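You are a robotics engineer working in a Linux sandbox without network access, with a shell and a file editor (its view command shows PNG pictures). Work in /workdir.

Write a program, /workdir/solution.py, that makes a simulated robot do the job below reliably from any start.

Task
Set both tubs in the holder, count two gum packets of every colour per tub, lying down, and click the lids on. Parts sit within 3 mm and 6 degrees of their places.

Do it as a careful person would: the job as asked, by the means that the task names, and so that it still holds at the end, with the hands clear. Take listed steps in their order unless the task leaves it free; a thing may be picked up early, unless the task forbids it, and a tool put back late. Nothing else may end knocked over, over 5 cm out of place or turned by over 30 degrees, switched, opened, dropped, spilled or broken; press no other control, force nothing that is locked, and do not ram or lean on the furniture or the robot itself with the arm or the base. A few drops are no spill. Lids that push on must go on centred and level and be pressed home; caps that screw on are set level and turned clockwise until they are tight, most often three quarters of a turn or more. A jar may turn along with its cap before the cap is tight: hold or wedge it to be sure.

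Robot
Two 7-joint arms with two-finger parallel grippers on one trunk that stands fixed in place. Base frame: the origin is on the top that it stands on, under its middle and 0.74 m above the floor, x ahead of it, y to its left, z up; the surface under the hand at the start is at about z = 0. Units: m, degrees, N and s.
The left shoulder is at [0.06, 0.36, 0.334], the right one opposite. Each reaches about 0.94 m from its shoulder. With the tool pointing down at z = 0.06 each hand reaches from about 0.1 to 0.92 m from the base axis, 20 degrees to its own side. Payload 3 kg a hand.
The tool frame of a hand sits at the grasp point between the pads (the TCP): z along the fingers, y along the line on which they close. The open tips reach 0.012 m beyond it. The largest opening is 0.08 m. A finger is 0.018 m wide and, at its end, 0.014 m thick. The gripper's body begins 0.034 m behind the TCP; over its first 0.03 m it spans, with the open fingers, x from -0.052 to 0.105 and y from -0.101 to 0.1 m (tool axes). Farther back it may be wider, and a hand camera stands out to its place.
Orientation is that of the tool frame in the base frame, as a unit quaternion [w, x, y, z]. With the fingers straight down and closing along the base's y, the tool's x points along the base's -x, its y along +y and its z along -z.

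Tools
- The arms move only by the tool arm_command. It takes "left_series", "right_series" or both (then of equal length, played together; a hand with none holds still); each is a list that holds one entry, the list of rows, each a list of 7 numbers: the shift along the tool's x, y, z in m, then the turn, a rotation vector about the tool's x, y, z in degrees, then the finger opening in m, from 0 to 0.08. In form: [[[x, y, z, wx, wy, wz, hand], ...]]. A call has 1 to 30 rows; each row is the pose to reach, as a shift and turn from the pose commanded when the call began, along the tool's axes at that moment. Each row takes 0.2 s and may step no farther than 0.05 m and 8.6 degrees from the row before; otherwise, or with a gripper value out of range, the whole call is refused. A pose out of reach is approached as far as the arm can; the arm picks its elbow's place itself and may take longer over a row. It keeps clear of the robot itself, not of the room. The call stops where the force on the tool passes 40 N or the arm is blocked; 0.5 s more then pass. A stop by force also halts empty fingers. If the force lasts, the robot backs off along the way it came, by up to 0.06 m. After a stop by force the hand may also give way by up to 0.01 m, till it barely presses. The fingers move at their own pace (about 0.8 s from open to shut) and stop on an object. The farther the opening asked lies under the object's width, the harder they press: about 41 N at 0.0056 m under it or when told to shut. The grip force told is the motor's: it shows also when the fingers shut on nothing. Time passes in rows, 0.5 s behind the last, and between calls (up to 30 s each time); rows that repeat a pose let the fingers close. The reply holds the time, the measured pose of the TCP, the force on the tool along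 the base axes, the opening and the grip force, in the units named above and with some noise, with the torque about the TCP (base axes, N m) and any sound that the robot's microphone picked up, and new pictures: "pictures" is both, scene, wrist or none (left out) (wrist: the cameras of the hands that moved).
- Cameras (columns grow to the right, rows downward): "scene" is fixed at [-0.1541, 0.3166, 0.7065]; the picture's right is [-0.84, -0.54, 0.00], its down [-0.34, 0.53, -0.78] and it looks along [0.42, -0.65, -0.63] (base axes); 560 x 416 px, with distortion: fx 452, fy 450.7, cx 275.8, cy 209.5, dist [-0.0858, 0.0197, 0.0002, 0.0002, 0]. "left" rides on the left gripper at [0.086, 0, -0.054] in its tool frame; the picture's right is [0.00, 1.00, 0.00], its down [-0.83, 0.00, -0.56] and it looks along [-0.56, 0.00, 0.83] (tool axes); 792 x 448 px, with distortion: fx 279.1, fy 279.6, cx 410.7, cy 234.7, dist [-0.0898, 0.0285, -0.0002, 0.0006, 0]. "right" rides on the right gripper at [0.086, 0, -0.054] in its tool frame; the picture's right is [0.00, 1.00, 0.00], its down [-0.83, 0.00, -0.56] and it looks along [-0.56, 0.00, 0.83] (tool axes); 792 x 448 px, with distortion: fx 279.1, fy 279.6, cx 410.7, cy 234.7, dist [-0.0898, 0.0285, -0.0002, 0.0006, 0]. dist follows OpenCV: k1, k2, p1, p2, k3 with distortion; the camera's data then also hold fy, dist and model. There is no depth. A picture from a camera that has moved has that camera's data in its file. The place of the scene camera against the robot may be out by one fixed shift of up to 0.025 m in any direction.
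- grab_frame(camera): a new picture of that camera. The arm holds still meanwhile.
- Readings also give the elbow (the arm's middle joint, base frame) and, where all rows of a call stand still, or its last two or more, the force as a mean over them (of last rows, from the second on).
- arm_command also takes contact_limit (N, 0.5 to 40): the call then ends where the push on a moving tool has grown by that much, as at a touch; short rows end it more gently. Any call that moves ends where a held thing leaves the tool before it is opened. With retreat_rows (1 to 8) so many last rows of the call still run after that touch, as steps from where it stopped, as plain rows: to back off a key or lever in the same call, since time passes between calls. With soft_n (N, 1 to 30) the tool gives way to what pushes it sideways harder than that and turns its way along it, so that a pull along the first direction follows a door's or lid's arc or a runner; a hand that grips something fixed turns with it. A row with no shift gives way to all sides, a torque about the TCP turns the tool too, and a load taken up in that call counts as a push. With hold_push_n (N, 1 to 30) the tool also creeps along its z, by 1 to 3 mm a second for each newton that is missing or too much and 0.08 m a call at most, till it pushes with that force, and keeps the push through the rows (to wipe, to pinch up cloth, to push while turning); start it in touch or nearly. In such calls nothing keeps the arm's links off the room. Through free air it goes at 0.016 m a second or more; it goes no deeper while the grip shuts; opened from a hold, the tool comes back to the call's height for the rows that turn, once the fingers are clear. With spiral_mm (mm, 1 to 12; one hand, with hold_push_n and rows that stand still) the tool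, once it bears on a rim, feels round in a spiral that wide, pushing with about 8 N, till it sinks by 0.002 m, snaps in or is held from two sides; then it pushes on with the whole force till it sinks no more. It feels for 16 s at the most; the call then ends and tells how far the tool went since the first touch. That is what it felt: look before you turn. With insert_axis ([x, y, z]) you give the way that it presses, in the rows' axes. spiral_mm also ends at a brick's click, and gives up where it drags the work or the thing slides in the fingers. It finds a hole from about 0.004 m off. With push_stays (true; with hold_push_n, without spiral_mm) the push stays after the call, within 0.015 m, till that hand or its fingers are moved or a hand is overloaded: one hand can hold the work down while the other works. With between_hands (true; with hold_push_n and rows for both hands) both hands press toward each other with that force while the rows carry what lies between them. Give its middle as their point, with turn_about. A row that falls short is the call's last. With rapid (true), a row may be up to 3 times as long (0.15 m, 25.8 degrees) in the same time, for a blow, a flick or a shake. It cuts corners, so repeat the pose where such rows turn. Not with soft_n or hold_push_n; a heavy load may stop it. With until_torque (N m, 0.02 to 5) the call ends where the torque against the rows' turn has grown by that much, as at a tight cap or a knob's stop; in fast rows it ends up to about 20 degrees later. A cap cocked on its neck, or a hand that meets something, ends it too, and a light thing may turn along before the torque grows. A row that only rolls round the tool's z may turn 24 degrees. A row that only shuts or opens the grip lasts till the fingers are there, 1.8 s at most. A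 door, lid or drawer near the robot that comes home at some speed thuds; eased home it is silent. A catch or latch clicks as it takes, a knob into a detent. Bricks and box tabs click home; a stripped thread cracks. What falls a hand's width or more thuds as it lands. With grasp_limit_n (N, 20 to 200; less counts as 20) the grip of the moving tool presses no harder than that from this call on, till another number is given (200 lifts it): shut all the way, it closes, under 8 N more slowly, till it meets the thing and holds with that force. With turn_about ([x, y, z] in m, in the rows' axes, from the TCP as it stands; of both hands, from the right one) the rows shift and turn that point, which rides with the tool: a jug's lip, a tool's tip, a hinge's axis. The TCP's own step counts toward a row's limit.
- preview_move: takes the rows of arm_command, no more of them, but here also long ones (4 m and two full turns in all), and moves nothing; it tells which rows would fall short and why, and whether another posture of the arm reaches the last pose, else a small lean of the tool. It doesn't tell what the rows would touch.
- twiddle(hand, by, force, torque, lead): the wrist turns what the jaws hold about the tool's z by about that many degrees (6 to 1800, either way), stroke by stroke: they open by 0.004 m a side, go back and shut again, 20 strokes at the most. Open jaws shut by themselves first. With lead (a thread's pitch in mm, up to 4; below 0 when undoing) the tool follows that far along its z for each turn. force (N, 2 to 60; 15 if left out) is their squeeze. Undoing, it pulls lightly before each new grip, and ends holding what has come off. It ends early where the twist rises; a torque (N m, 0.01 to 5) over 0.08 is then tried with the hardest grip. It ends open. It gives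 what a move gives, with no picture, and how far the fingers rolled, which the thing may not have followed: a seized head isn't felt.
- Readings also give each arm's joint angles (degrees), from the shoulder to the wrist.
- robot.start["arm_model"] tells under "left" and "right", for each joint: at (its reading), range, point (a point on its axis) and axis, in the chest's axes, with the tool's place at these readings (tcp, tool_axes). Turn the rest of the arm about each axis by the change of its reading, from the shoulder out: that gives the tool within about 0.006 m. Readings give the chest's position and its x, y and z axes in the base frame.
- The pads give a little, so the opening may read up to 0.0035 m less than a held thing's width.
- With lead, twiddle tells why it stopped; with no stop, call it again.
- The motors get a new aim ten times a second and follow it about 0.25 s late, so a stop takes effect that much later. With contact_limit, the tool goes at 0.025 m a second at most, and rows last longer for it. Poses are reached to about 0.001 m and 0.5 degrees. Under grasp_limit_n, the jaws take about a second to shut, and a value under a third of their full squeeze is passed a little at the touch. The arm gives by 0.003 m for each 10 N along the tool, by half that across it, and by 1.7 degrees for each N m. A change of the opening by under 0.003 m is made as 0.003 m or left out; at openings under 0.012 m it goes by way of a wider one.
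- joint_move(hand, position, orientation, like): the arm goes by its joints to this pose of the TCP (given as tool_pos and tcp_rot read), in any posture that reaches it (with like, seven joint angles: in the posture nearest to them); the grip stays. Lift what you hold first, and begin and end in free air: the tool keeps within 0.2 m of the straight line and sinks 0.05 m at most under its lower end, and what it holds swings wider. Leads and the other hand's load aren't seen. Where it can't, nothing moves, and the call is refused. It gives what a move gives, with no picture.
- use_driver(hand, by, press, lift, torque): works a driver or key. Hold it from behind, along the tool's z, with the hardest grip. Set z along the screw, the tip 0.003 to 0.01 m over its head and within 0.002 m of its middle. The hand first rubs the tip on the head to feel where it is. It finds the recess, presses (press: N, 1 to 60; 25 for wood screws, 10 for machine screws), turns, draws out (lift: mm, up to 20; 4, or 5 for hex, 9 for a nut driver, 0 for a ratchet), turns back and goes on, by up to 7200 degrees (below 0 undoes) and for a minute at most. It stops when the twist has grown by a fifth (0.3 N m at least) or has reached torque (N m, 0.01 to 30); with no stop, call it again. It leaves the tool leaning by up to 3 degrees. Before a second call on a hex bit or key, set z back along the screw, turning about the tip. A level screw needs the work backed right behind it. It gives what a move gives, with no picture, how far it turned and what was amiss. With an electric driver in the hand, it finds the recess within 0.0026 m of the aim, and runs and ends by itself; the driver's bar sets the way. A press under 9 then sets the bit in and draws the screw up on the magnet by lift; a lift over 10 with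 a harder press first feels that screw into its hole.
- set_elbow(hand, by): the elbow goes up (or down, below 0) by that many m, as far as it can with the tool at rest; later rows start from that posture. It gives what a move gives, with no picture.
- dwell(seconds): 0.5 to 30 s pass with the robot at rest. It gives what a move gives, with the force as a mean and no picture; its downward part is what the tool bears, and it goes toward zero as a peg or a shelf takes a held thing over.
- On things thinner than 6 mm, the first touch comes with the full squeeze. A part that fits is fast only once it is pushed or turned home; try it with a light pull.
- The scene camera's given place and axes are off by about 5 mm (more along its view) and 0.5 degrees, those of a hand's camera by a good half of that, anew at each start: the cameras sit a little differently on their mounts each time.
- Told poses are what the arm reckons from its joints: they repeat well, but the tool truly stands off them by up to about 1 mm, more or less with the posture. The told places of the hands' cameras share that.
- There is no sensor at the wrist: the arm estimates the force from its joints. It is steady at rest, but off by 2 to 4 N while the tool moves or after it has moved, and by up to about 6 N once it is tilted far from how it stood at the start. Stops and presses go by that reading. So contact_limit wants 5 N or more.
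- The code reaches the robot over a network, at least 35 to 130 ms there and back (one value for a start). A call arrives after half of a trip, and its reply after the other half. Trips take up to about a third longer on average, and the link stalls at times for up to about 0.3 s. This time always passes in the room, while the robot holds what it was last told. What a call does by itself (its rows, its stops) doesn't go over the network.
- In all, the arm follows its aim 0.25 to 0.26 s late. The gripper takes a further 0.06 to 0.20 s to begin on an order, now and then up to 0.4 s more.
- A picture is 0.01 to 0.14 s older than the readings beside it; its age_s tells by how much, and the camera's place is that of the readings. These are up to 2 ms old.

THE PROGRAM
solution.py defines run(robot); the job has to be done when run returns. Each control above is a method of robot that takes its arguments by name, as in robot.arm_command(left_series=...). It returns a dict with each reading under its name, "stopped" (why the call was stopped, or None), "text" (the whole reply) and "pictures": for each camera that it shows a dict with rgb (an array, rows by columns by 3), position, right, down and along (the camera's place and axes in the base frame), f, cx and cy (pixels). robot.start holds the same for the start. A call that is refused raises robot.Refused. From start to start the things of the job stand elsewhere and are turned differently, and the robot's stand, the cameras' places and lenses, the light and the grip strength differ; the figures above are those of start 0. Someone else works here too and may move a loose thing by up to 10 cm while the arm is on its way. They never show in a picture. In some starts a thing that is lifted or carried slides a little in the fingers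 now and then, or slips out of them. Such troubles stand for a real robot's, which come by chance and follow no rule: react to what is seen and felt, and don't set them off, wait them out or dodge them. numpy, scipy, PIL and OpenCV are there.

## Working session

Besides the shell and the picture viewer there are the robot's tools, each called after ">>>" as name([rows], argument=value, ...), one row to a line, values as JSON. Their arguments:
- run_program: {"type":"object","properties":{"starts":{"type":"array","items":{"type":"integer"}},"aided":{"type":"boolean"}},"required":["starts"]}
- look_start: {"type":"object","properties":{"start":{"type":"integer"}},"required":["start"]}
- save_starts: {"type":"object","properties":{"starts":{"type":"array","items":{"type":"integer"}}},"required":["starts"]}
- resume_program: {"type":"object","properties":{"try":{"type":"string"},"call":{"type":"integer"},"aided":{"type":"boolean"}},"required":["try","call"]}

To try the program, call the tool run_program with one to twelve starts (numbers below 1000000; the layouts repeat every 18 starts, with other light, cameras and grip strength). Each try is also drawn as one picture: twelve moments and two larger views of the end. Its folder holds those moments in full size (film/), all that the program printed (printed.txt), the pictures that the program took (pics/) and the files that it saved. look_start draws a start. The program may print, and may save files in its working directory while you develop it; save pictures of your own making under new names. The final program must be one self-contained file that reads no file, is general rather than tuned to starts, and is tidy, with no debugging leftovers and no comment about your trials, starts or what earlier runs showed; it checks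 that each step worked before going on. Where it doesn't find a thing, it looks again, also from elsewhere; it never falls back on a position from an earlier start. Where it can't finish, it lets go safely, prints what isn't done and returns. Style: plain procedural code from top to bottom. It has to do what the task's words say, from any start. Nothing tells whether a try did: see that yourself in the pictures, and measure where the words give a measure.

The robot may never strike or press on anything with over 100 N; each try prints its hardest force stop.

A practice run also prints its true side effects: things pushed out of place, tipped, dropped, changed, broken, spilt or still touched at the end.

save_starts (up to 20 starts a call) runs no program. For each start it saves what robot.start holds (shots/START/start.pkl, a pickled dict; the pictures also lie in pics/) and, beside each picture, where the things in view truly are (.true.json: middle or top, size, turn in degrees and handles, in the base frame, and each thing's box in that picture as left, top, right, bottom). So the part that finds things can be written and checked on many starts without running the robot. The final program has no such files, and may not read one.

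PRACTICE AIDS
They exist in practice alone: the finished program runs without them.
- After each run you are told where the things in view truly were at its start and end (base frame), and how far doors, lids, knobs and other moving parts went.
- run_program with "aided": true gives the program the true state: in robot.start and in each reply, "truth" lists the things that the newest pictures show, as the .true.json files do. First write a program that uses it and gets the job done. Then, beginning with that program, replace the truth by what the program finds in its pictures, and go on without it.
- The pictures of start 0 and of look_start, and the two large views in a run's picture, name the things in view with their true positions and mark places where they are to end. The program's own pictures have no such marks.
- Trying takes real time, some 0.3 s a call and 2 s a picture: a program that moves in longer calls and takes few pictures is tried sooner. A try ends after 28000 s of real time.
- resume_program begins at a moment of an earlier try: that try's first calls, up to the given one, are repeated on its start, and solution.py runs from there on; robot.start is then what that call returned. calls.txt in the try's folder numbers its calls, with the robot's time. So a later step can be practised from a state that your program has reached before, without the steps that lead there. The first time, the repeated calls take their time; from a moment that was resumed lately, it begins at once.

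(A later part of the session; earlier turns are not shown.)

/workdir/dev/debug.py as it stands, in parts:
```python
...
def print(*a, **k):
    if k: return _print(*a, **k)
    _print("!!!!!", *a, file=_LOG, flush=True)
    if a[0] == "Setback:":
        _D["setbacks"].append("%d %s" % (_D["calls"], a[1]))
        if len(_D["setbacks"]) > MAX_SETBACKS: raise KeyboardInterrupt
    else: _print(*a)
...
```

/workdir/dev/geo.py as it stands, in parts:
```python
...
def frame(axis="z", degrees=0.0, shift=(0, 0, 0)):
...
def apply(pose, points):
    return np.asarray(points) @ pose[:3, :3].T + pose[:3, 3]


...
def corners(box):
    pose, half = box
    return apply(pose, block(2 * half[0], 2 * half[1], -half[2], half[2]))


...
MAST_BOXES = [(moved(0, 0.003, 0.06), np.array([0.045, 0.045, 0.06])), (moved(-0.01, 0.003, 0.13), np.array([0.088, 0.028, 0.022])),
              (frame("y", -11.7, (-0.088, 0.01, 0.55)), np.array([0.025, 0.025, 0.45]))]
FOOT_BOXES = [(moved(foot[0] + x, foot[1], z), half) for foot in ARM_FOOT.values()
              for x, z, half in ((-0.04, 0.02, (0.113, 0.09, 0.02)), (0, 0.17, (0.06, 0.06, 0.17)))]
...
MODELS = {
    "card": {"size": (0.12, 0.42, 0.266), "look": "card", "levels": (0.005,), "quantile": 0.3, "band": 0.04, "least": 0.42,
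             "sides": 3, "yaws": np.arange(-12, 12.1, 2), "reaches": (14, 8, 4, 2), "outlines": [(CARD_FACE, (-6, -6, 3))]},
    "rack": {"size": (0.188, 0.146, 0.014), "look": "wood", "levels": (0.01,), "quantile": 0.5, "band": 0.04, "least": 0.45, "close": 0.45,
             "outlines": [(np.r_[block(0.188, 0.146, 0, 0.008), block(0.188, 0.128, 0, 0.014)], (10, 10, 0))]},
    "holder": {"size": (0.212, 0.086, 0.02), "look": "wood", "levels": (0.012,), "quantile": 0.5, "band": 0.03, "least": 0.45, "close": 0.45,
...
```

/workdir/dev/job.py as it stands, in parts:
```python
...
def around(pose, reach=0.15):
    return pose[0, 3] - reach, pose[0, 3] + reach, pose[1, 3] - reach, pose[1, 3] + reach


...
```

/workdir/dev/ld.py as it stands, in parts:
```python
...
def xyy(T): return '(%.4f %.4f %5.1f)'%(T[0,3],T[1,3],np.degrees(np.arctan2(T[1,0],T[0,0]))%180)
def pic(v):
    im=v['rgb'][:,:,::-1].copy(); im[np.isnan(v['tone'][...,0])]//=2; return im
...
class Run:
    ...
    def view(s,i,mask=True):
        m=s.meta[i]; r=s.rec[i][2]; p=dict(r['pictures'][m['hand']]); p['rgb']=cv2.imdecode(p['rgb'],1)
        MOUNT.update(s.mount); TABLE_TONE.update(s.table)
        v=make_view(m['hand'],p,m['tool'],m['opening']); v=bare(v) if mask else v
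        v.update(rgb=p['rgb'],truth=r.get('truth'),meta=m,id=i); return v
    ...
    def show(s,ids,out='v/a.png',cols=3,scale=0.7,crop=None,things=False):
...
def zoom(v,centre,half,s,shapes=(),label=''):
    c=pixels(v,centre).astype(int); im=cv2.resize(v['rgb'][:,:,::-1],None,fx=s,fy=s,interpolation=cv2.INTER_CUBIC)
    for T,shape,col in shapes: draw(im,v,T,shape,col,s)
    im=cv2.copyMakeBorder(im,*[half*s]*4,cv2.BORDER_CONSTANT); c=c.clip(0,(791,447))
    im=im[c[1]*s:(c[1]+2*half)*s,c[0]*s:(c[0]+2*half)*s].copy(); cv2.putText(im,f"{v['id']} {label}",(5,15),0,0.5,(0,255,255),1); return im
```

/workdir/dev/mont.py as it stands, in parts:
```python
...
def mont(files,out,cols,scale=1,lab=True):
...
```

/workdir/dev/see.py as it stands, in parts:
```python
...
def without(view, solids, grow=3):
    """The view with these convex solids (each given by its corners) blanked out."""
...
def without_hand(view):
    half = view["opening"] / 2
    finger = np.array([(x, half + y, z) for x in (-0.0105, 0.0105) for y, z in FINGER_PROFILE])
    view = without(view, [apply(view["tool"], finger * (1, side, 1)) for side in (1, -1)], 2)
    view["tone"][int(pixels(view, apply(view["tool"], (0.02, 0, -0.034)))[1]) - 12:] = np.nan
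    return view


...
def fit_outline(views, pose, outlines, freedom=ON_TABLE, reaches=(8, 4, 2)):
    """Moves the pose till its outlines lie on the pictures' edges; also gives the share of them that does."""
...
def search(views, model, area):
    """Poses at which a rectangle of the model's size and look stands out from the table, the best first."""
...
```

```bash
cd /workdir; for r in 011_start11 011_start2 011_start5 012_start11 012_start19 012_start2 012_start22 012_start26; do echo "#### $r"; grep -E "hold err|!!!!!" runs/$r/log.txt | sed -E 's/ +hold err//' | tr '\n' ' ' | cut -c1-1500; echo; done
```

```text
#### 011_start11
[-0.2 0.9 0.2 mm 0.7 deg tilt 0] [0.2 0.8 0.0 mm 0.2 deg tilt 0] [5.6 0.1 0.8 mm -0.2 deg tilt 90] !!!!! Setback: the left hand was held up [-5.7 0.0 0.7 mm -0.3 deg tilt 90] [5.4 -0.3 -0.6 mm 0.1 deg tilt 90] !!!!! Setback: the left hand was held up [-6.7 0.4 -0.8 mm 0.0 deg tilt 89] [5.3 0.1 -0.1 mm -0.2 deg tilt 90] !!!!! Setback: the left hand was held up [-6.3 0.2 -0.4 mm -0.1 deg tilt 89] [5.4 -0.1 -0.3 mm 0.1 deg tilt 90] !!!!! Setback: the left hand was held up [-6.4 -0.2 -0.2 mm 0.1 deg tilt 90] [6.5 0.3 -0.6 mm 0.1 deg tilt 90] !!!!! Setback: the left hand was held up [-7.1 0.5 -0.3 mm -0.3 deg tilt 90] [6.4 0.1 -0.4 mm -0.3 deg tilt 90] !!!!! Setback: the left hand was held up [-6.7 0.0 -0.6 mm -0.3 deg tilt 90] [5.7 -0.5 -0.2 mm -0.2 deg tilt 90] !!!!! Setback: the left hand was held up [-7.2 -0.1 0.0 mm 0.1 deg tilt 90] [6.3 -0.2 -0.3 mm -0.2 deg tilt 90] !!!!! Setback: the left hand was held up [-6.6 0.0 -0.6 mm -0.3 deg tilt 89] [5.1 -0.5 0.1 mm -0.2 deg tilt 90] !!!!! Setback: the left hand was held up [-6.7 0.0 0.0 mm -0.3 deg tilt 89] [6.2 0.0 -0.8 mm -0.3 deg tilt 90] !!!!! Setback: the left hand was held up [-7.0 -0.5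 -1.1 mm 0.1 deg tilt 89] [5.9 0.4 -0.2 mm -0.3 deg tilt 90] !!!!! Setback: the left hand was held up [-6.8 -0.0 -0.8 mm -0.2 deg tilt 90] [5.2 -0.2 0.6 mm -0.3 deg tilt 90] !!!!! Setback: the left hand was held up [-6.2 -0.0 0.6 mm -0.0 deg tilt 90] [1.3 -0.1 -0.2 mm -0.5 deg tilt 91] [0.6 -8.3 86.3 mm -0.3 deg tilt 90] [1.0 -13.1 85.9 mm -0.

#### 011_start2
!!!!! Setback: the right arm was held up !!!!! Setback: the right arm was held up !!!!! Setback: the right arm was held up !!!!! Setback: the right arm was held up !!!!! Setback: the right arm was held up !!!!! Setback: the right arm was held up !!!!! Not done: the parts were not all found; nothing is packed 

#### 011_start5
[0.4 -2.2 0.0 mm -0.2 deg tilt 0] !!!!! Setback: no tub can be reached !!!!! Setback: no tub can be reached !!!!! Setback: no tub can be reached !!!!! Setback: no tub can be reached !!!!! Setback: no tub can be reached !!!!! Setback: no tub can be reached !!!!! Not done: a tub is not in the holder; nothing is packed 

#### 012_start11
[-0.1 1.7 -0.3 mm 0.6 deg tilt 0] [0.5 -0.1 -0.1 mm -0.3 deg tilt 0] [0.3 -0.4 0.1 mm 0.1 deg tilt 89] !!!!! Setback: the left arm refuses the way !!!!! Setback: the left arm refuses the way !!!!! Setback: the left arm refuses the way !!!!! Setback: the left arm refuses the way [0.3 -0.7 0.6 mm 0.1 deg tilt 90] [0.2 -0.3 0.0 mm 0.0 deg tilt 91] [0.4 -6.2 85.7 mm -0.3 deg tilt 90] [-0.2 -13.2 86.4 mm -0.2 deg tilt 90] [0.3 0.5 1.0 mm -0.3 deg tilt 90] [0.2 0.9 -0.2 mm -0.3 deg tilt 88] [0.3 0.6 0.0 mm -0.1 deg tilt 86] !!!!! Setback: the left arm refuses the way !!!!! Setback: the left arm refuses the way !!!!! Setback: the left arm refuses the way 

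#### 012_start19
[0.1 1.1 -0.1 mm 0.0 deg tilt 0] [0.2 0.4 0.0 mm 0.0 deg tilt 0] [-0.1 1.5 0.3 mm 0.7 deg tilt 0] [-1.1 0.3 0.4 mm 0.5 deg tilt 91] !!!!! Setback: the left arm refuses the way !!!!! Setback: the left arm refuses the way !!!!! Setback: the left arm refuses the way !!!!! Setback: the left arm refuses the way [-1.0 -0.6 1.1 mm -0.1 deg tilt 94] [2.0 -0.3 0.1 mm 0.0 deg tilt 91] [1.8 -6.6 86.3 mm -0.5 deg tilt 90] [-0.1 0.3 0.6 mm -0.2 deg tilt 90] !!!!! Setback: the right hand was held up [0.8 0.1 -0.1 mm 0.2 deg tilt 90] [0.9 0.2 0.2 mm -0.3 deg tilt 89] !!!!! Setback: the right hand was held up [-1.1 -0.4 -0.5 mm -0.2 deg tilt 90] [0.8 -0.2 0.3 mm 0.4 deg tilt 90] [0.4 0.4 0.0 mm 0.5 deg tilt 91] [0.3 0.2 -0.4 mm 0.4 deg tilt 89] [1.0 0.1 -0.1 mm -0.2 deg tilt 90] !!!!! Setback: the right hand was held up 

#### 012_start2
[-0.4 1.2 0.0 mm -0.5 deg tilt 0] [0.3 0.7 0.0 mm -0.2 deg tilt 0] [0.2 1.0 0.1 mm 0.1 deg tilt 89] !!!!! Setback: a green is not where it was !!!!! Setback: the left arm refuses the way !!!!! Setback: the left arm refuses the way !!!!! Setback: the left arm refuses the way !!!!! Setback: the left arm refuses the way !!!!! Setback: the left arm refuses the way [0.8 0.4 1.0 mm -0.2 deg tilt 90] !!!!! Setback: a white is not where it was 

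#### 012_start22
[0.2 2.1 -0.3 mm -0.4 deg tilt 1] !!!!! Setback: a tub has been moved [-5.6 -5.3 0.3 mm 0.3 deg tilt 0] [-0.0 -1.9 -1.0 mm -0.2 deg tilt 0] [-0.3 0.3 -0.2 mm 0.5 deg tilt 93] !!!!! Setback: the left arm refuses the way !!!!! Setback: the left arm refuses the way !!!!! Setback: the left arm refuses the way [1.0 -0.4 -0.1 mm -0.3 deg tilt 90] [1.3 0.3 0.7 mm -0.5 deg tilt 92] [1.9 -6.8 86.0 mm -0.3 deg tilt 90] [1.7 -11.8 85.6 mm -0.5 deg tilt 90] [1.4 0.3 0.0 mm -0.2 deg tilt 88] [0.9 0.1 -0.1 mm -0.2 deg tilt 90] !!!!! Setback: the right hand was held up [-0.2 0.0 0.2 mm 0.2 deg tilt 90] [5.6 0.1 0.1 mm -0.2 deg tilt 91] !!!!! Setback: the right hand was held up [-4.0 -0.1 0.0 mm -0.2 deg tilt 90] [3.9 0.2 -0.1 mm 0.4 deg tilt 90] !!!!! Setback: the right hand was held up 

#### 012_start26
[-0.9 0.2 -0.1 mm -0.2 deg tilt 0] [-1.2 -0.3 -1.1 mm -0.1 deg tilt 0] !!!!! Setback: the right arm refuses the way [0.3 0.1 0.5 mm 0.0 deg tilt 90] !!!!! Setback: the right arm refuses the way [2.2 -0.1 0.0 mm -0.2 deg tilt 90] !!!!! Setback: the right arm refuses the way [0.9 -0.2 -0.8 mm 0.1 deg tilt 90] !!!!! Setback: the right arm refuses the way [1.7 0.4 0.1 mm -0.1 deg tilt 90] !!!!! Setback: the right arm refuses the way [2.0 0.2 -0.2 mm 0.0 deg tilt 90] !!!!! Setback: the right arm refuses the way [1.3 0.3 -1.0 mm 0.1 deg tilt 90] !!!!! Setback: the right arm refuses the way 
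```

```bash
cd /workdir; grep -n "held up" runs/012_start19/log.txt runs/012_start22/log.txt; for r in 012_start19 012_start22; do echo "### $r"; grep -B7 "held up" runs/$r/log.txt | sed -E "s/np.float64//g; s/stopped in row ([0-9]+) \((left|right) hand\): /r\1 /; s/ arm_c / /; s/the force on the tool changed by as much as was asked.{0,40}/touch /" | cut -c1-260; done
```

```text
runs/012_start19/log.txt:285:!!!!! Setback: the right hand was held up
runs/012_start19/log.txt:315:!!!!! Setback: the right hand was held up
runs/012_start19/log.txt:428:!!!!! Setback: the right hand was held up
runs/012_start19/log.txt:440:    raise Setback(f"the {hand} hand was held up")
runs/012_start19/log.txt:441:<run_path>.Setback: the right hand was held up
runs/012_start22/log.txt:348:!!!!! Setback: the right hand was held up
runs/012_start22/log.txt:376:!!!!! Setback: the right hand was held up
runs/012_start22/log.txt:404:!!!!! Setback: the right hand was held up
runs/012_start22/log.txt:416:    raise Setback(f"the {hand} hand was held up")
runs/012_start22/log.txt:417:<run_path>.Setback: the right hand was held up
### 012_start19
167 t314 snap<bring_over r [0.321, 0.0233, 0.1256] F [-0.8, -1.5, 0.0] op 0.0072 [41, 10, 13, 141, 8, 35, -132]   
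     in tub [(12, 2, 15, 0, 90), (20, 0, 15, 0, 90), (28, -1, 15, 0, 90)]
     in tub []
     hold err[-0.1 0.3 0.6 mm -0.2 deg tilt 90]
168 t316 add_packet<keep_trying r [0.3213, 0.0272, 0.115] F [0.2, -1.1, 0.2] op 0.0072 [41, 12, 13, 141, 7, 33, -132]   
169 t318 add_packet<keep_trying r [0.3211, 0.0272, 0.0668] F [-0.5, -0.3, 1.0] op 0.0072 [42, 19, 13, 140, 6, 26, -131]   
170 t320 add_packet<keep_trying r [0.3214, 0.0279, 0.0593] F [-2.2, -1.5, 2.5] op 0.0072 [42, 20, 13, 140, 5, 25, -131]  STOP r5 touch 
!!!!! Setback: the right hand was held up
--
187 t352 snap<bring_over r [0.3209, 0.0233, 0.1252] F [-2.4, -1.4, 1.1] op 0.0072 [41, 8, 14, 144, -5, 28, -120]   
     in tub [(12, 2, 15, 0, 90), (20, 0, 15, 0, 90), (28, -1, 15, 0, 90)]
     in tub []
     hold err[0.9 0.2 0.2 mm -0.3 deg tilt 89]
188 t353 add_packet<keep_trying r [0.321, 0.027, 0.1151] F [0.6, -2.7, 1.5] op 0.0072 [41, 10, 14, 144, -6, 26, -120]   
189 t355 add_packet<keep_trying r [0.3216, 0.0275, 0.0672] F [-0.4, -1.8, 1.2] op 0.0072 [43, 18, 12, 143, -11, 19, -116]   
190 t357 add_packet<keep_trying r [0.3217, 0.0286, 0.0592] F [-1.6, 0.3, 3.0] op 0.0072 [43, 20, 11, 142, -12, 18, -115]  STOP r6 touch 
!!!!! Setback: the right hand was held up
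--
257 t486 snap<bring_over r [0.3211, 0.0231, 0.1249] F [-1.5, -1.4, 0.9] op 0.0072 [38, 8, 17, 144, -5, 28, -120]   
     in tub [(-19, 1, 15, 0, 90), (-11, 1, 15, 0, 90), (8, 0, 15, 0, 90), (16, 2, 15, 0, 90), (24, -1, 15, 0, 90), (32, -1, 15, 0, 90)]
     in tub []
     hold err[1.0 0.1 -0.1 mm -0.2 deg tilt 90]
258 t487 add_packet<keep_trying r [0.3208, 0.0192, 0.1158] F [-0.9, -2.1, 0.9] op 0.0072 [43, 9, 12, 145, -5, 25, -120]   
259 t490 add_packet<keep_trying r [0.3213, 0.0192, 0.0675] F [0.0, -1.1, 1.0] op 0.0072 [44, 17, 10, 144, -10, 19, -117]   
260 t492 add_packet<keep_trying r [0.3215, 0.0202, 0.0586] F [-1.7, -0.9, 0.7] op 0.0072 [44, 19, 9, 144, -11, 17, -116]  STOP r6 touch 
!!!!! Setback: the right hand was held up
--
  File "solution.py", line 1307, in wrapped
    t = time.process_time(); b = before and before(*a, **k); r = f(*a, **k)
                                                                 ~^^^^^^^^^
  File "solution.py", line 1185, in add_packet
    go(hand, *stops, step=0.004, contact_limit=12)
    ~~^^^^^^^^^^^^^^^^^^^^^^^^^^^^^^^^^^^^^^^^^^^^
  File "solution.py", line 855, in go
    raise Setback(f"the {hand} hand was held up")
<run_path>.Setback: the right hand was held up
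### 012_start22
205 t361 snap<bring_over r [0.3209, 0.0241, 0.1249] F [0.7, 0.0, 2.1] op 0.0072 [42, 8, 13, 144, -4, 28, -121]   
     in tub [(-6, 0, 15, 0, 90), (12, 2, 15, 0, 90), (20, 1, 15, 0, 90), (28, 0, 15, 0, 90)]
     in tub []
     hold err[0.9 0.1 -0.1 mm -0.2 deg tilt 90]
206 t362 add_packet<keep_trying r [0.3209, 0.0283, 0.115] F [-0.6, -1.5, 1.8] op 0.0072 [42, 10, 13, 144, -5, 26, -120]   
207 t365 add_packet<keep_trying r [0.3211, 0.0292, 0.0672] F [0.0, -0.1, 2.8] op 0.0072 [44, 18, 11, 143, -10, 20, -116]   
208 t366 add_packet<keep_trying r [0.3212, 0.0286, 0.0591] F [1.0, -0.9, 3.5] op 0.0072 [44, 20, 10, 142, -11, 19, -116]  STOP r4 touch 
!!!!! Setback: the right hand was held up
--
223 t396 travel<bring_over joint r [0.3205, 0.0241, 0.1249] F [-0.8, -0.8, 1.0] op 0.0072 [42, 8, 14, 144, -4, 27, -121] like-off 3  
224 t397 snap<bring_over r [0.3206, 0.0241, 0.1251] F [-0.4, -0.8, 1.6] op 0.0072 [42, 8, 14, 144, -4, 27, -121]   
     in tub [(-6, 0, 15, 0, 90), (12, 2, 15, 0, 90), (20, 1, 15, 0, 90), (28, 0, 15, 0, 90)]
     in tub []
     hold err[5.6 0.1 0.1 mm -0.2 deg tilt 91]
225 t398 add_packet<keep_trying r [0.3211, 0.0282, 0.1156] F [-0.7, -3.5, 1.2] op 0.0072 [42, 10, 13, 144, -5, 26, -120]   
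226 t400 add_packet<keep_trying r [0.3213, 0.0283, 0.0996] F [1.8, -3.6, 0.2] op 0.0072 [42, 13, 13, 144, -7, 24, -119]  STOP r3 touch 
!!!!! Setback: the right hand was held up
--
241 t430 travel<bring_over joint r [0.3208, 0.0241, 0.1248] F [-0.2, 0.3, 2.1] op 0.0072 [39, 8, 16, 144, -5, 27, -120] like-off 5  
242 t431 snap<bring_over r [0.3208, 0.0242, 0.1249] F [-0.2, 0.3, 2.1] op 0.0072 [39, 8, 16, 144, -5, 27, -120]   
     in tub [(-5, 0, 15, 0, 90), (12, 2, 15, 0, 90), (20, 1, 15, 0, 90), (28, 0, 15, 0, 90)]
     in tub []
     hold err[3.9 0.2 -0.1 mm 0.4 deg tilt 90]
243 t432 add_packet<keep_trying r [0.3202, 0.0283, 0.1158] F [0.9, -1.9, 2.4] op 0.0072 [43, 10, 12, 144, -4, 26, -121]   
244 t433 add_packet<keep_trying r [0.3205, 0.0284, 0.0996] F [1.2, -1.0, 1.7] op 0.0072 [43, 13, 12, 144, -6, 24, -120]  STOP r3 touch 
!!!!! Setback: the right hand was held up
--
  File "solution.py", line 1307, in wrapped
    t = time.process_time(); b = before and before(*a, **k); r = f(*a, **k)
                                                                 ~^^^^^^^^^
  File "solution.py", line 1184, in add_packet
    go(hand, moved(z=0.02) @ stops[0], step=0.012, contact_limit=10)
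    ~~^^^^^^^^^^^^^^^^^^^^^^^^^^^^^^^^^^^^^^^^^^^^^^^^^^^^^^^^^^^^^^
  File "solution.py", line 855, in go
    raise Setback(f"the {hand} hand was held up")
<run_path>.Setback: the right hand was held up
```

```bash
cd /workdir; dev/lg 012_start22 44 75 230; cat runs/012_start22/printed.txt | head -30; cat runs/012_start5/printed.txt | head -30
```

```text
44 t87 seat_tub<keep_trying r [0.3209, -0.0793, 0.0819] F [-0.1, -1.3, 1.0] op 0.0576 [42, 6, 5, 159, -2, 15, -42]   
45 t90 seat_tub<keep_trying r [0.3212, -0.0797, 0.0601] F [0.6, -1.5, 2.5] op 0.0576 [42, 11, 4, 158, -4, 11, -40]  STOP r10 touch 
46 t91 let_go<seat_tub r [0.3211, -0.0797, 0.06] F [0.2, -1.8, 0.8] op 0.0796 [42, 11, 4, 158, -4, 11, -40]   
47 t93 rise<seat_tub r [0.3198, -0.0792, 0.1606] F [0.3, 0.4, 0.4] op 0.0796 [41, -9, 7, 159, 2, 30, -44]   
48 t94 snap<seat_tub r [0.3199, -0.0793, 0.1602] F [0.3, 0.3, 0.3] op 0.0796 [41, -9, 7, 159, 2, 30, -44]   
===== seat_tub
== easing ('tub', '(0.5888 0.2556 0.0000 y27.6)', ('right', (0.026, 270, 0, 0, -0.0375, 0), 0), (2.4), '(0.5500 0.2500 0.0000 y135.0)') 1s
== come_down ('tub', '(0.5888 0.2556 0.0000 y27.6)', ('right', (0.026, 270, 0, 0, -0.0375, 0), 0), (2.4), '(0.5500 0.2500 0.0000 y135.0)')
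49 t99 travel<come_down joint r [0.555, 0.2383, 0.1398] F [-1.0, -1.3, 0.3] op 0.0796 [59, 57, -14, 60, 13, 64, 107] like-off 1  
50 t101 snap<come_down r [0.555, 0.2383, 0.1397] F [-1.0, -1.4, 0.2] op 0.0264 [59, 57, -14, 60, 13, 64, 107]   
     refit tub True [0.08, 0.92, 0.08, 0.23, 0.07, 0.09, 0.08, 0.92] (0.6809 0.2560 0.0000 y28.1) moved 92.0 err[-0.1 -1.0 0.0 mm 0.1 deg tilt 0] 0.2s
!!!!! Setback: a tub has been moved
===== recover
51 t102 rise<recover r [0.5557, 0.2379, 0.1501] F [0.5, -1.6, 2.2] op 0.0264 [59, 56, -14, 60, 13, 66, 107]   
===== seat_tub
== easing ('tub', '(0.6809 0.2560 0.0000 y28.1)', ('left', (0.026, 270, -28, 0, -0.0375, 0), 0), (5.0), '(0.5500 0.2500 0.0000 y135.0)') 1s
== come_down ('tub', '(0.6809 0.2560 0.0000 y28.1)', ('left', (0.026, 270, -28, 0, -0.0375, 0), 0), (5.0), '(0.5500 0.2500 0.0000 y135.0)')
52 t106 travel<travel joint r [0.3961, -0.0238, 0.5023] F [0.7, -2.1, 2.7] op 0.0264 [47, -15, -2, 110, 0, 85, 24] like-off 2  
53 t109 travel<travel joint r [0.5088, -0.5019, 0.4132] F [1.8, -0.1, 0.5] op 0.0264 [-17, -16, -1, 124, 0, 72, -18] like-off 1  
54 t111 travel<travel joint r [0.1372, -0.7991, 0.3263] F [2.1, -1.8, 0.6] op 0.0264 [-80, -17, 0, 138, 0, 59, -60] like-off 0  
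55 t114 travel<come_down joint l [0.4217, 0.659, 0.3107] F [1.1, 0.5, -0.7] op 0.08 [-57, -14, 14, 138, 14, 53, -76] like-off 0  
56 t116 travel<come_down joint l [0.6471, 0.2393, 0.1404] F [0.5, 0.8, 0.3] op 0.08 [-34, 28, 44, 128, 16, 16, -73] like-off 1  
57 t118 snap<come_down l [0.648, 0.238, 0.1399] F [0.0, 0.6, -0.5] op 0.0261 [-34, 29, 44, 128, 16, 16, -73]   
     refit tub True [0.77] (0.6822 0.2555 0.0000 y27.7) moved 1.4 err[1.2 -1.5 0.0 mm -0.3 deg tilt 0] 0.0s
58 t120 come_down<take l [0.6487, 0.2385, 0.091] F [0.1, 1.4, 0.8] op 0.0261 [-31, 36, 40, 126, 13, 11, -75]   
59 t121 snap<come_down l [0.6487, 0.2386, 0.0911] F [0.1, 1.4, 0.8] op 0.0261 [-31, 36, 40, 126, 13, 11, -75]   
     refit tub True [0.59] (0.6843 0.2546 0.0000 y33.1) moved 2.3 err[3.3 -2.4 0.0 mm 5.1 deg tilt 0] 0.0s
60 t123 take<shift l [0.6523, 0.234, 0.0571] F [1.7, 1.1, 0.7] op 0.0261 [-25, 40, 36, 125, 14, 5, -70]   
61 t124 take<shift l [0.6536, 0.234, 0.0572] F [0.9, 0.5, 0.8] op 0.0026 [-25, 40, 35, 125, 14, 5, -70]   
62 t125 take<shift l [0.6529, 0.2339, 0.0686] F [0.5, 0.1, -1.7] op 0.0026 [-26, 38, 36, 126, 14, 6, -70]   
63 t126 rise<take l [0.6522, 0.2341, 0.1403] F [0.3, 0.2, -1.2] op 0.0026 [-31, 28, 41, 128, 16, 13, -68]   
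64 t129 travel<bring_over joint l [0.5236, 0.276, 0.1403] F [1.6, -0.1, -3.0] op 0.0026 [-3, 15, 7, 129, 23, 58, -147] like-off 0  
65 t130 snap<bring_over l [0.5237, 0.2762, 0.1402] F [1.6, 0.1, -3.0] op 0.0026 [-3, 15, 7, 129, 23, 58, -147]   
     hold err[-5.6 -5.3 0.3 mm 0.3 deg tilt 0]
66 t131 set_down<shift l [0.5236, 0.2775, 0.0684] F [1.0, 0.1, 1.7] op 0.0026 [-3, 24, 7, 128, 24, 49, -150]   
67 t133 set_down<shift l [0.5233, 0.2771, 0.0575] F [1.2, 0.3, 2.5] op 0.0026 [-3, 26, 8, 128, 24, 48, -150]   
68 t134 let_go<set_down l [0.5233, 0.2771, 0.0574] F [0.9, 0.4, 1.3] op 0.0256 [-3, 26, 8, 128, 24, 48, -150]   
69 t136 rise<set_down l [0.5227, 0.2768, 0.1396] F [0.4, 0.4, -0.5] op 0.0256 [-4, 15, 8, 129, 22, 57, -147]   
== come_down ('tub', '(0.5500 0.2500 0.0000 y135.0)', ('left', (0.08, 180, 0, 0, 0, 0.0), 0), (0.2), 'None')
70 t140 travel<come_down joint l [0.5501, 0.2493, 0.1398] F [0.0, 2.2, -0.9] op 0.0256 [12, 11, 0, 137, 0, 32, -32] like-off 3  
71 t141 snap<come_down l [0.5501, 0.2494, 0.1397] F [0.0, 2.1, -0.8] op 0.0798 [12, 11, 0, 137, 0, 32, -32]   
     refit tub True [0.84] (0.5562 0.2547 0.0000 y135.0) moved 7.8 err[1.2 -1.3 0.0 mm 0.0 deg tilt 0] 0.0s
72 t142 come_down<take l [0.5566, 0.2553, 0.0869] F [0.8, -0.1, 1.2] op 0.0798 [8, 19, 3, 136, -3, 25, -31]   
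73 t143 snap<come_down l [0.5562, 0.2552, 0.0868] F [0.7, -0.2, 1.3] op 0.0798 [8, 19, 3, 136, -3, 25, -31]   
     refit tub True [0.82] (0.5564 0.2547 0.0000 y134.6) moved 0.2 err[1.4 -1.3 0.0 mm -0.4 deg tilt 0] 0.0s
74 t146 take<fetch l [0.5563, 0.255, 0.0521] F [1.9, 0.7, 1.5] op 0.0798 [8, 24, 3, 135, -3, 21, -31]   
75 t148 take<fetch l [0.5562, 0.2551, 0.0515] F [1.7, 0.0, 0.3] op 0.0576 [8, 24, 3, 135, -3, 21, -31]   
le "solution.py", line 1152, in keep_trying
    print("Setback:", setback)
    ~~~~~^^^^^^^^^^^^^^^^^^^^^
  File "solution.py", line 1341, in print
    if len(_D["setbacks"]) > MAX_SETBACKS: raise KeyboardInterrupt
                                           ^^^^^^^^^^^^^^^^^^^^^^^
KeyboardInterrupt

calls 244 pics 59 real 436s cpu 19s setbacks 7 ['50 a tub has been moved', '104 the left arm refuses the way', '106 the left arm refuses the way', '107 the left arm refuses the way']
le "solution.py", line 1152, in keep_trying
    print("Setback:", setback)
    ~~~~~^^^^^^^^^^^^^^^^^^^^^
  File "solution.py", line 1341, in print
    if len(_D["setbacks"]) > MAX_SETBACKS: raise KeyboardInterrupt
                                           ^^^^^^^^^^^^^^^^^^^^^^^
KeyboardInterrupt

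calls 99 pics 27 real 209s cpu 15s setbacks 7 ['30 a tub is not where it was', '56 a tub is not where it was', '72 the tub does not go into its pocket', '96 the left arm refuses the way']
```

```bash
cd /workdir; cat > /tmp/a.py <<'E'
exec(open('/workdir/dev/ld.py').read())
ims=[]
for name,ids in (('012_start5',(45,69,76)),('012_start22',(205,224,242))):
    R=Run(name)
    for i in ids:
        v=R.view(i); L=v['meta']['load']
        ims.append(zoom(v,apply(v['tool'],(0.0,0,0.02)),110 if L['kind']=='tub' else 73,2 if L['kind']=='tub' else 3,[(v['tool']@L['hold'],MODELS[L['kind']]['outlines'][0][0],(0,255,0))]))
ims=[cv2.resize(i,(440,440)) for i in ims]
mont(ims,'v/a.png',3)
E
OMP_NUM_THREADS=1 python3 /tmp/a.py
```

```text
(no output)
```

View /workdir/v/a.png

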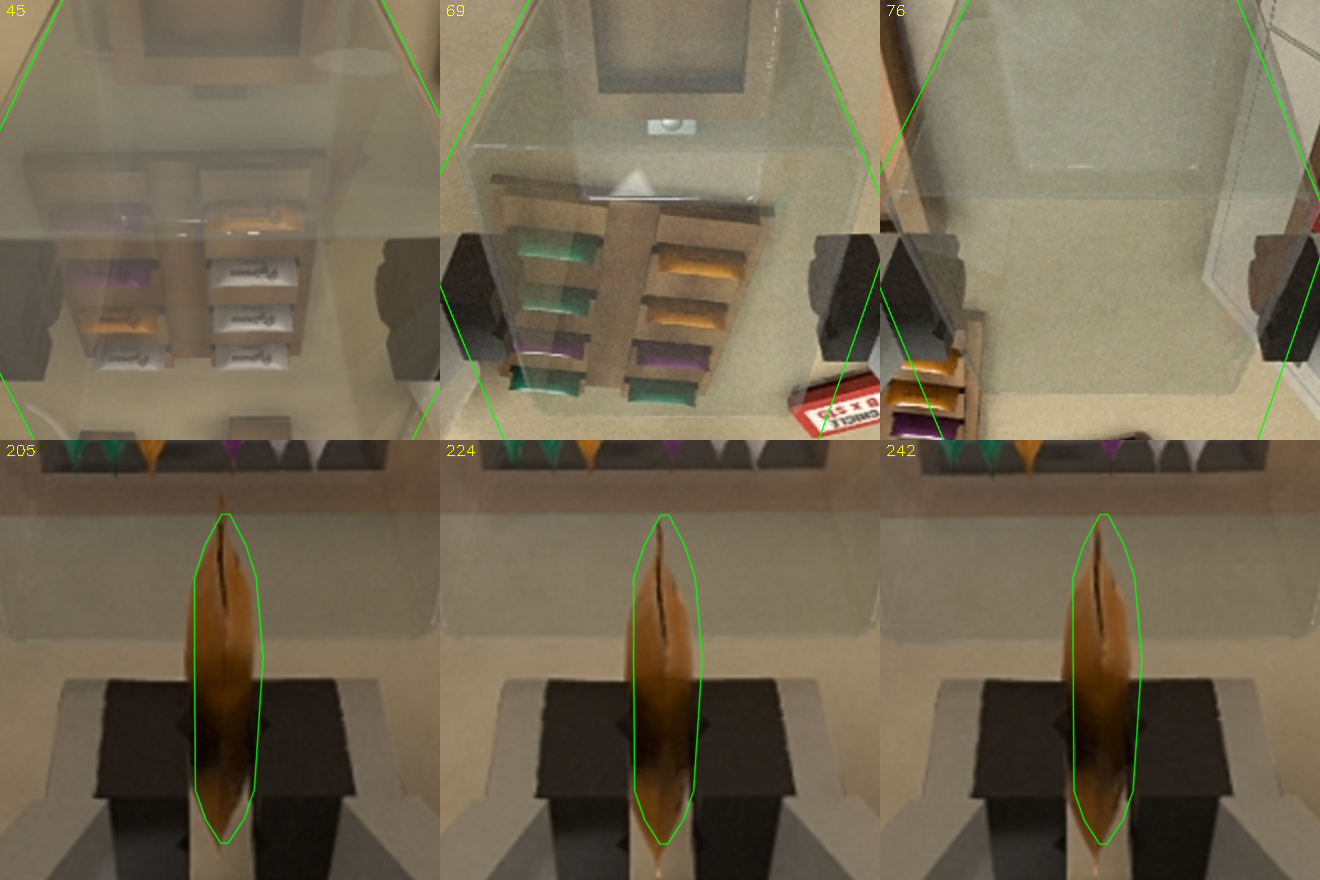

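```bash
cd /workdir; cat dev/probe1.py | head -50; cut -c1-200 runs/013_start11/log.txt | sed -E "s/np.float64//g" | head -50
```

```text
def jm(robot,h,T,like=None):
    *v,w=Rotation.from_matrix(T[:3,:3]).as_quat().tolist()
    try:
        r=robot.joint_move(hand=h,position=T[:3,3].tolist(),orientation=[w,*v],**({} if like is None else {'like':list(map(float,like))})); note(r); ARMS[h]['aim']=T
        return np.round(r[h+'_joint angles']).astype(int).tolist(), r['stopped']
    except robot.Refused as e: return 'REFUSED'
def jq(robot,h,q): return jm(robot,h,link_frames(h,np.array(q,float))[-1][0],q)
def run(robot):
    import os
    K=int(os.getcwd().split('start')[-1])//18
    F=open('log.txt','w'); P=lambda *a: print(*a,file=F,flush=True)
    LINK['robot']=robot; note(robot.start)
    for hand, arm in ARMS.items():
        x, _, z = arm["aim"][:3, 3]
        raised = moved(z=max(0.42 - z, 0)) @ arm["aim"]
        glide(hand, raised, moved(x=min(0.48 - x, 0)) @ raised)
    if K==0:
        jq(robot,'right',PARKED); home=[44,5,15,136,-4,40,-118]
        for q in ([65,37,10,95,-8,49,-110],[68,59,4,56,0,60,-117]):
            T=link_frames('left',np.array(q,float))[-1][0]
            jq(robot,'left',home); P('nolike',jm(robot,'left',T))
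            Q=postures('left',T,np.arange(q[6]-40,q[6]+40,1.0)); Q=Q[(Q[:,1]>0)&(abs(Q[:,4])<90)]
            for j3 in (-40,-20,0,20,30,45):
                L=Q[np.argmin(abs(Q[:,2]-j3))]; m=arm_balls('left',L)[0]
                if abs(ARMS['left']['joints']-home).max()>5: jq(robot,'left',home)
                P(L.round(),m[10].round(3),round((np.hypot(m[:,0],m[:,1])-ARM_BALLS[:,4]).min(),3),jm(robot,'left',T,L))
        jq(robot,'left',home)
        T=link_frames('left',np.array([65,37,10,95,-8,49,-110.]))[-1][0]
        P('glide',glide('left',moved(z=.03)@T,T),ARMS['left']['joints'],ARMS['left']['tool'][:3,3],LINK['reply']['text'][:600])
        P('back',jq(robot,'left',home))
        P('park2',jq(robot,'right',[-110,-17,0,138,0,59,-60])); P(jq(robot,'left',[65,37,10,95,-8,49,-110]))
    else:
        jq(robot,'left',PARKED); home=[0,-10,0,155,0,35,-100]
        for pitch in (0,8,12):
          for z in (0.125,):
            T=down(z,0,pitch,x=0.32,y=-0.38); Q=postures('right',T); c=strain(Q); seen=[]
            jq(robot,'right',home); P('pitch',pitch,'nolike',jm(robot,'right',T))
            for k in np.argsort(c):
                if any(abs(Q[k]-s).max()<40 for s in seen): continue
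                seen.append(Q[k])
                if abs(ARMS['right']['joints']-home).max()>5: jq(robot,'right',home)
                res=jm(robot,'right',T,Q[k]); P(Q[k].round(),round(c[k],1),res)
                if res!='REFUSED':
                    P('    down',glide('right',moved(z=-.075)@T,step=0.012),ARMS['right']['joints'].round(),ARMS['right']['tool'][:3,3]); P('    up',glide('right',T),ARMS['right']['joints'].round(),ARMS['right']['tool'][:3,3])
                if len(seen)>4: break
        P(robot.start['arm_model']['right'])
nolike ([43, 44, 37, 94, -31, 54, -97], None)
[ 107.   45.  -40.   93.   34.   55. -134.] [-0.014  0.076  0.488] -0.027 REFUSED
[  90.   38.  -20.   95.   16.   50. -124.] [0.034 0.089 0.522] 0.022 REFUSED
[  74.   37.   -1.   95.    0.   49. -115.] [0.078 0.1   0.538] 0.067 REFUSED
[  56.   39.   21.   95.  -17.   50. -105.] [0.128 0.114 0.545] 0.112 REFUSED
[  48.   41.   31.   94.  -26.   52. -100.] [0.156 0.122 0.543] 0.138 ([47, 41, 31, 94, -26, 52, -100], None)
[ 37.  48.  45.  93. -39.  57. -93.] [0.199 0.135 0.533] 0.18 ([37, 47, 45, 93, -38, 57, -93], None)
nolike REFUSED
[  91.   66.  -41.   54.   45.   67. -132.] [0.069 0.031 0.37 ] 0.015 REFUSED
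[  82.   61.  -21.   55.   25.   62. -126.] [0.086 0.037 0.403] 0.034 REFUSED
[  69.   59.    1.   56.    3.   60. -118.] [0.116 0.047 0.427] 0.066 REFUSED
[  59.   61.   20.   56.  -16.   61. -111.] [0.147 0.058 0.438] 0.098 REFUSED
[  55.   63.   29.   55.  -25.   62. -108.] [0.161 0.063 0.439] 0.113 REFUSED
[  48.   68.   44.   54.  -41.   66. -103.] [0.188 0.072 0.436] 0.142 REFUSED
glide True [  51.    40.    26.7   94.4  -21.8   51.1 -102.2] [ 0.2529 -0.2953  0.1378] t: 26.9
left_tool_pos: [0.2529, -0.2953, 0.1378]
left_tcp_rot: [-0.002, 0.997, -0.073, -0.001]
left_ft_force: [-0.5, -0.5, 1.2]
left_wrist_torque: [0.04, 0.08, -0.14]
left_opening: 0.0799
left_gripper_force: 0.0
left_joint angles: [51.0, 40.0, 26.7, 94.4, -21.8, 51.1, -102.2]
left_elbow: [0.194, 0.1351, 0.529]
right_tool_pos: [0.1372, -0.7998, 0.3263]
right_tcp_rot: [-0.002, 0.174, 0.985, 0.001]
right_ft_force: [-1.0, 0.9, 0.3]
right_wrist_torque: [0.0, -0.07, 0.02]
right_opening: 0.0799
right_gripper_force: 0.1
right_joint angles: [-79.4, -16.8, -0.6, 137.8, -0.3, 59.2, -59.7]
right_elbow: [0
back ([42, 5, 18, 136, -4, 40, -118], None)
park2 ([-106, -17, -4, 138, -1, 59, -59], None)
([63, 37, 12, 95, -10, 50, -109], None)
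```

```bash
cd /workdir; cat > /tmp/a.py <<'E'
exec(open('/workdir/dev/ld.py').read())
R=Run('012_start5')
R.show([30,33,59,50],cols=2,scale=0.8,things=False)
for i in (30,33,59):
    v=R.view(i); near=frame('z',173,(0.3613,0.024,0))
    for g,s in search([v],MODELS['tub'],around(near,0.2)):
        p,sup=fit_outline([v],g,MODELS['tub']['outlines']); print(i,xyy(g),round(s,2),xyy(p),round(sup,2))
R=Run('012_start2')
print([l for l in open(R.dir+'/log.txt') if 'False' in l])
E
OMP_NUM_THREADS=1 python3 /tmp/a.py
```

```text
30 (0.3803 -0.0590  90.0) 0.34 (0.3805 -0.0597  90.5) 0.2
30 (0.1613 0.0010   0.0) 0.32 (0.1639 0.0034 180.0) 0.41
30 (0.2093 -0.1640 135.0) 0.29 (0.2125 -0.1616 146.8) 0.31
30 (0.4733 0.1510 127.5) 0.27 (0.4735 0.1496 127.2) 0.03
30 (0.4733 0.0880 120.0) 0.25 (0.4749 0.0867 112.9) 0.11
30 (0.4763 0.1990  60.0) 0.25 (0.4757 0.2004  60.2) 0.02
33 (0.4673 -0.0350  45.0) 0.35 (0.4685 -0.0330  43.1) 0.14
33 (0.3773 -0.0530  90.0) 0.33 (0.3776 -0.0491 100.8) 0.18
33 (0.1973 -0.1310 112.5) 0.3 (0.1940 -0.1206  90.9) 0.34
33 (0.4793 0.1690 120.0) 0.28 (0.4810 0.1653 124.7) 0.1
33 (0.4763 0.0970 120.0) 0.27 (0.4757 0.0920 120.5) 0.13
33 (0.4733 0.1360  52.5) 0.27 (0.4737 0.1344  58.4) 0.1
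59 (0.2813 0.0340  90.0) 0.75 (0.2805 0.0289  90.1) 0.78
59 (0.3653 -0.0560   0.0) 0.58 (0.3692 -0.0546 176.2) 0.57
59 (0.4853 -0.1760   0.0) 0.49 (0.4950 -0.1792   6.6) 0.36
59 (0.3173 0.0340 172.5) 0.45 (0.3113 0.0328 164.3) 0.22
59 (0.4793 0.2140  45.0) 0.44 (0.4998 0.2169  48.8) 0.3
59 (0.3923 -0.0440  97.5) 0.36 (0.3987 -0.0461  97.9) 0.46
['     refit rack False [0.0] (0.3233 -0.3219 0.0000 y54.8) moved 0.0  0.1s\n', '     refit green False [0.0] (0.3043 -0.2811 0.0085 y144.9) moved 0.0 err[0.3 0.9 0.0 mm 0.9 deg tilt 90] 0.3s\n', '     refit rack False [0.0] (0.2920 0.2779 0.0000 y78.8) moved 0.0  0.1s\n', '     refit white False [0.0] (0.2493 0.2630 0.0085 y168.8) moved 0.0 err[-7.7 -43.0 0.0 mm -0.2 deg tilt 90] 0.3s\n']
```

View /workdir/v/a.png

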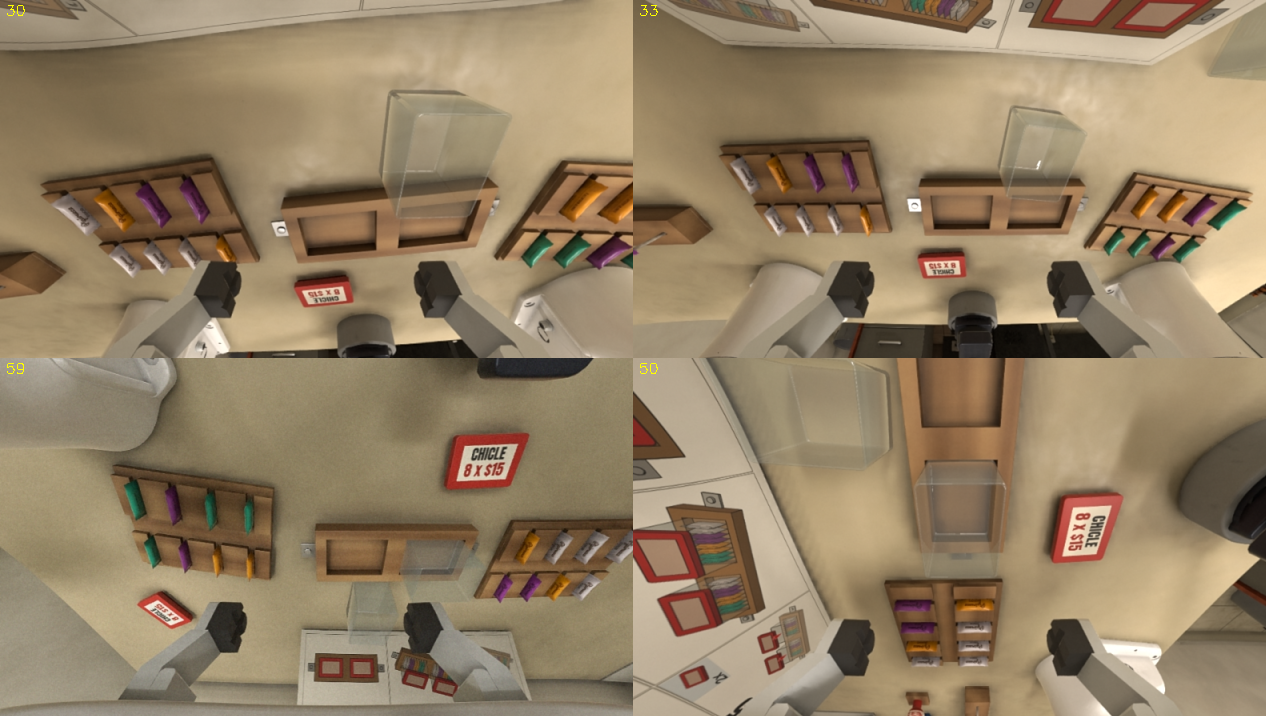

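```bash
cd /workdir; grep -B2 "refit rack False" runs/012_start2/log.txt | cut -c1-200; cat > /tmp/a.py <<'E'
exec(open('/workdir/dev/ld.py').read())
R=Run('012_start2')
import re
ids=[]; last=None
for l in open(R.dir+'/log.txt'):
    m=re.match(r'(\d+) ',l)
    if m: last=int(m[1])
    if 'refit rack False' in l: ids.append(last)
mont([cv2.resize(pic(R.view(i)),None,fx=.7,fy=.7) for i in ids],'v/a.png',2)
for i in ids:
    v=R.view(i,False); print(np.isnan(without_hand(v)['tone'][...,0]).mean(),[round(np.isnan(without(v,[corners(b)])['tone'][...,0]).mean(),2) for b in MAST_BOXES+FOOT_BOXES])
E
OMP_NUM_THREADS=1 python3 /tmp/a.py
```

```text
86 t167 come_down<take arm_c l [0.3047, -0.2817, 0.0693] F [-0.4, -0.2, -0.9] op 0.0279 [61, 44, 10, 94, -10, 42, 40]   
87 t168 snap<come_down arm_c l [0.3046, -0.2814, 0.0691] F [-0.5, -0.2, -1.3] op 0.0279 [61, 44, 10, 94, -10, 42, 40]   
     refit rack False [0.0] (0.3233 -0.3219 0.0000 y54.8) moved 0.0  0.1s
--
118 t223 travel<come_down joint r [0.249, 0.262, 0.1401] F [-0.7, 0.4, 0.3] op 0.0798 [65, 31, 9, 104, -7, 45, 89] like-off 1  
119 t226 snap<come_down arm_c r [0.249, 0.2631, 0.1399] F [-0.8, -1.4, -1.2] op 0.0282 [65, 32, 9, 104, -7, 45, 89]   
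     refit rack False [0.0] (0.2920 0.2779 0.0000 y78.8) moved 0.0  0.1s
0.12324134199134198 [np.float64(0.0), np.float64(0.0), np.float64(1.0), np.float64(0.0), np.float64(0.0), np.float64(0.0), np.float64(0.0)]
0.06304676226551227 [np.float64(0.0), np.float64(0.0), np.float64(0.0), np.float64(0.0), np.float64(0.73), np.float64(0.0), np.float64(0.0)]
```

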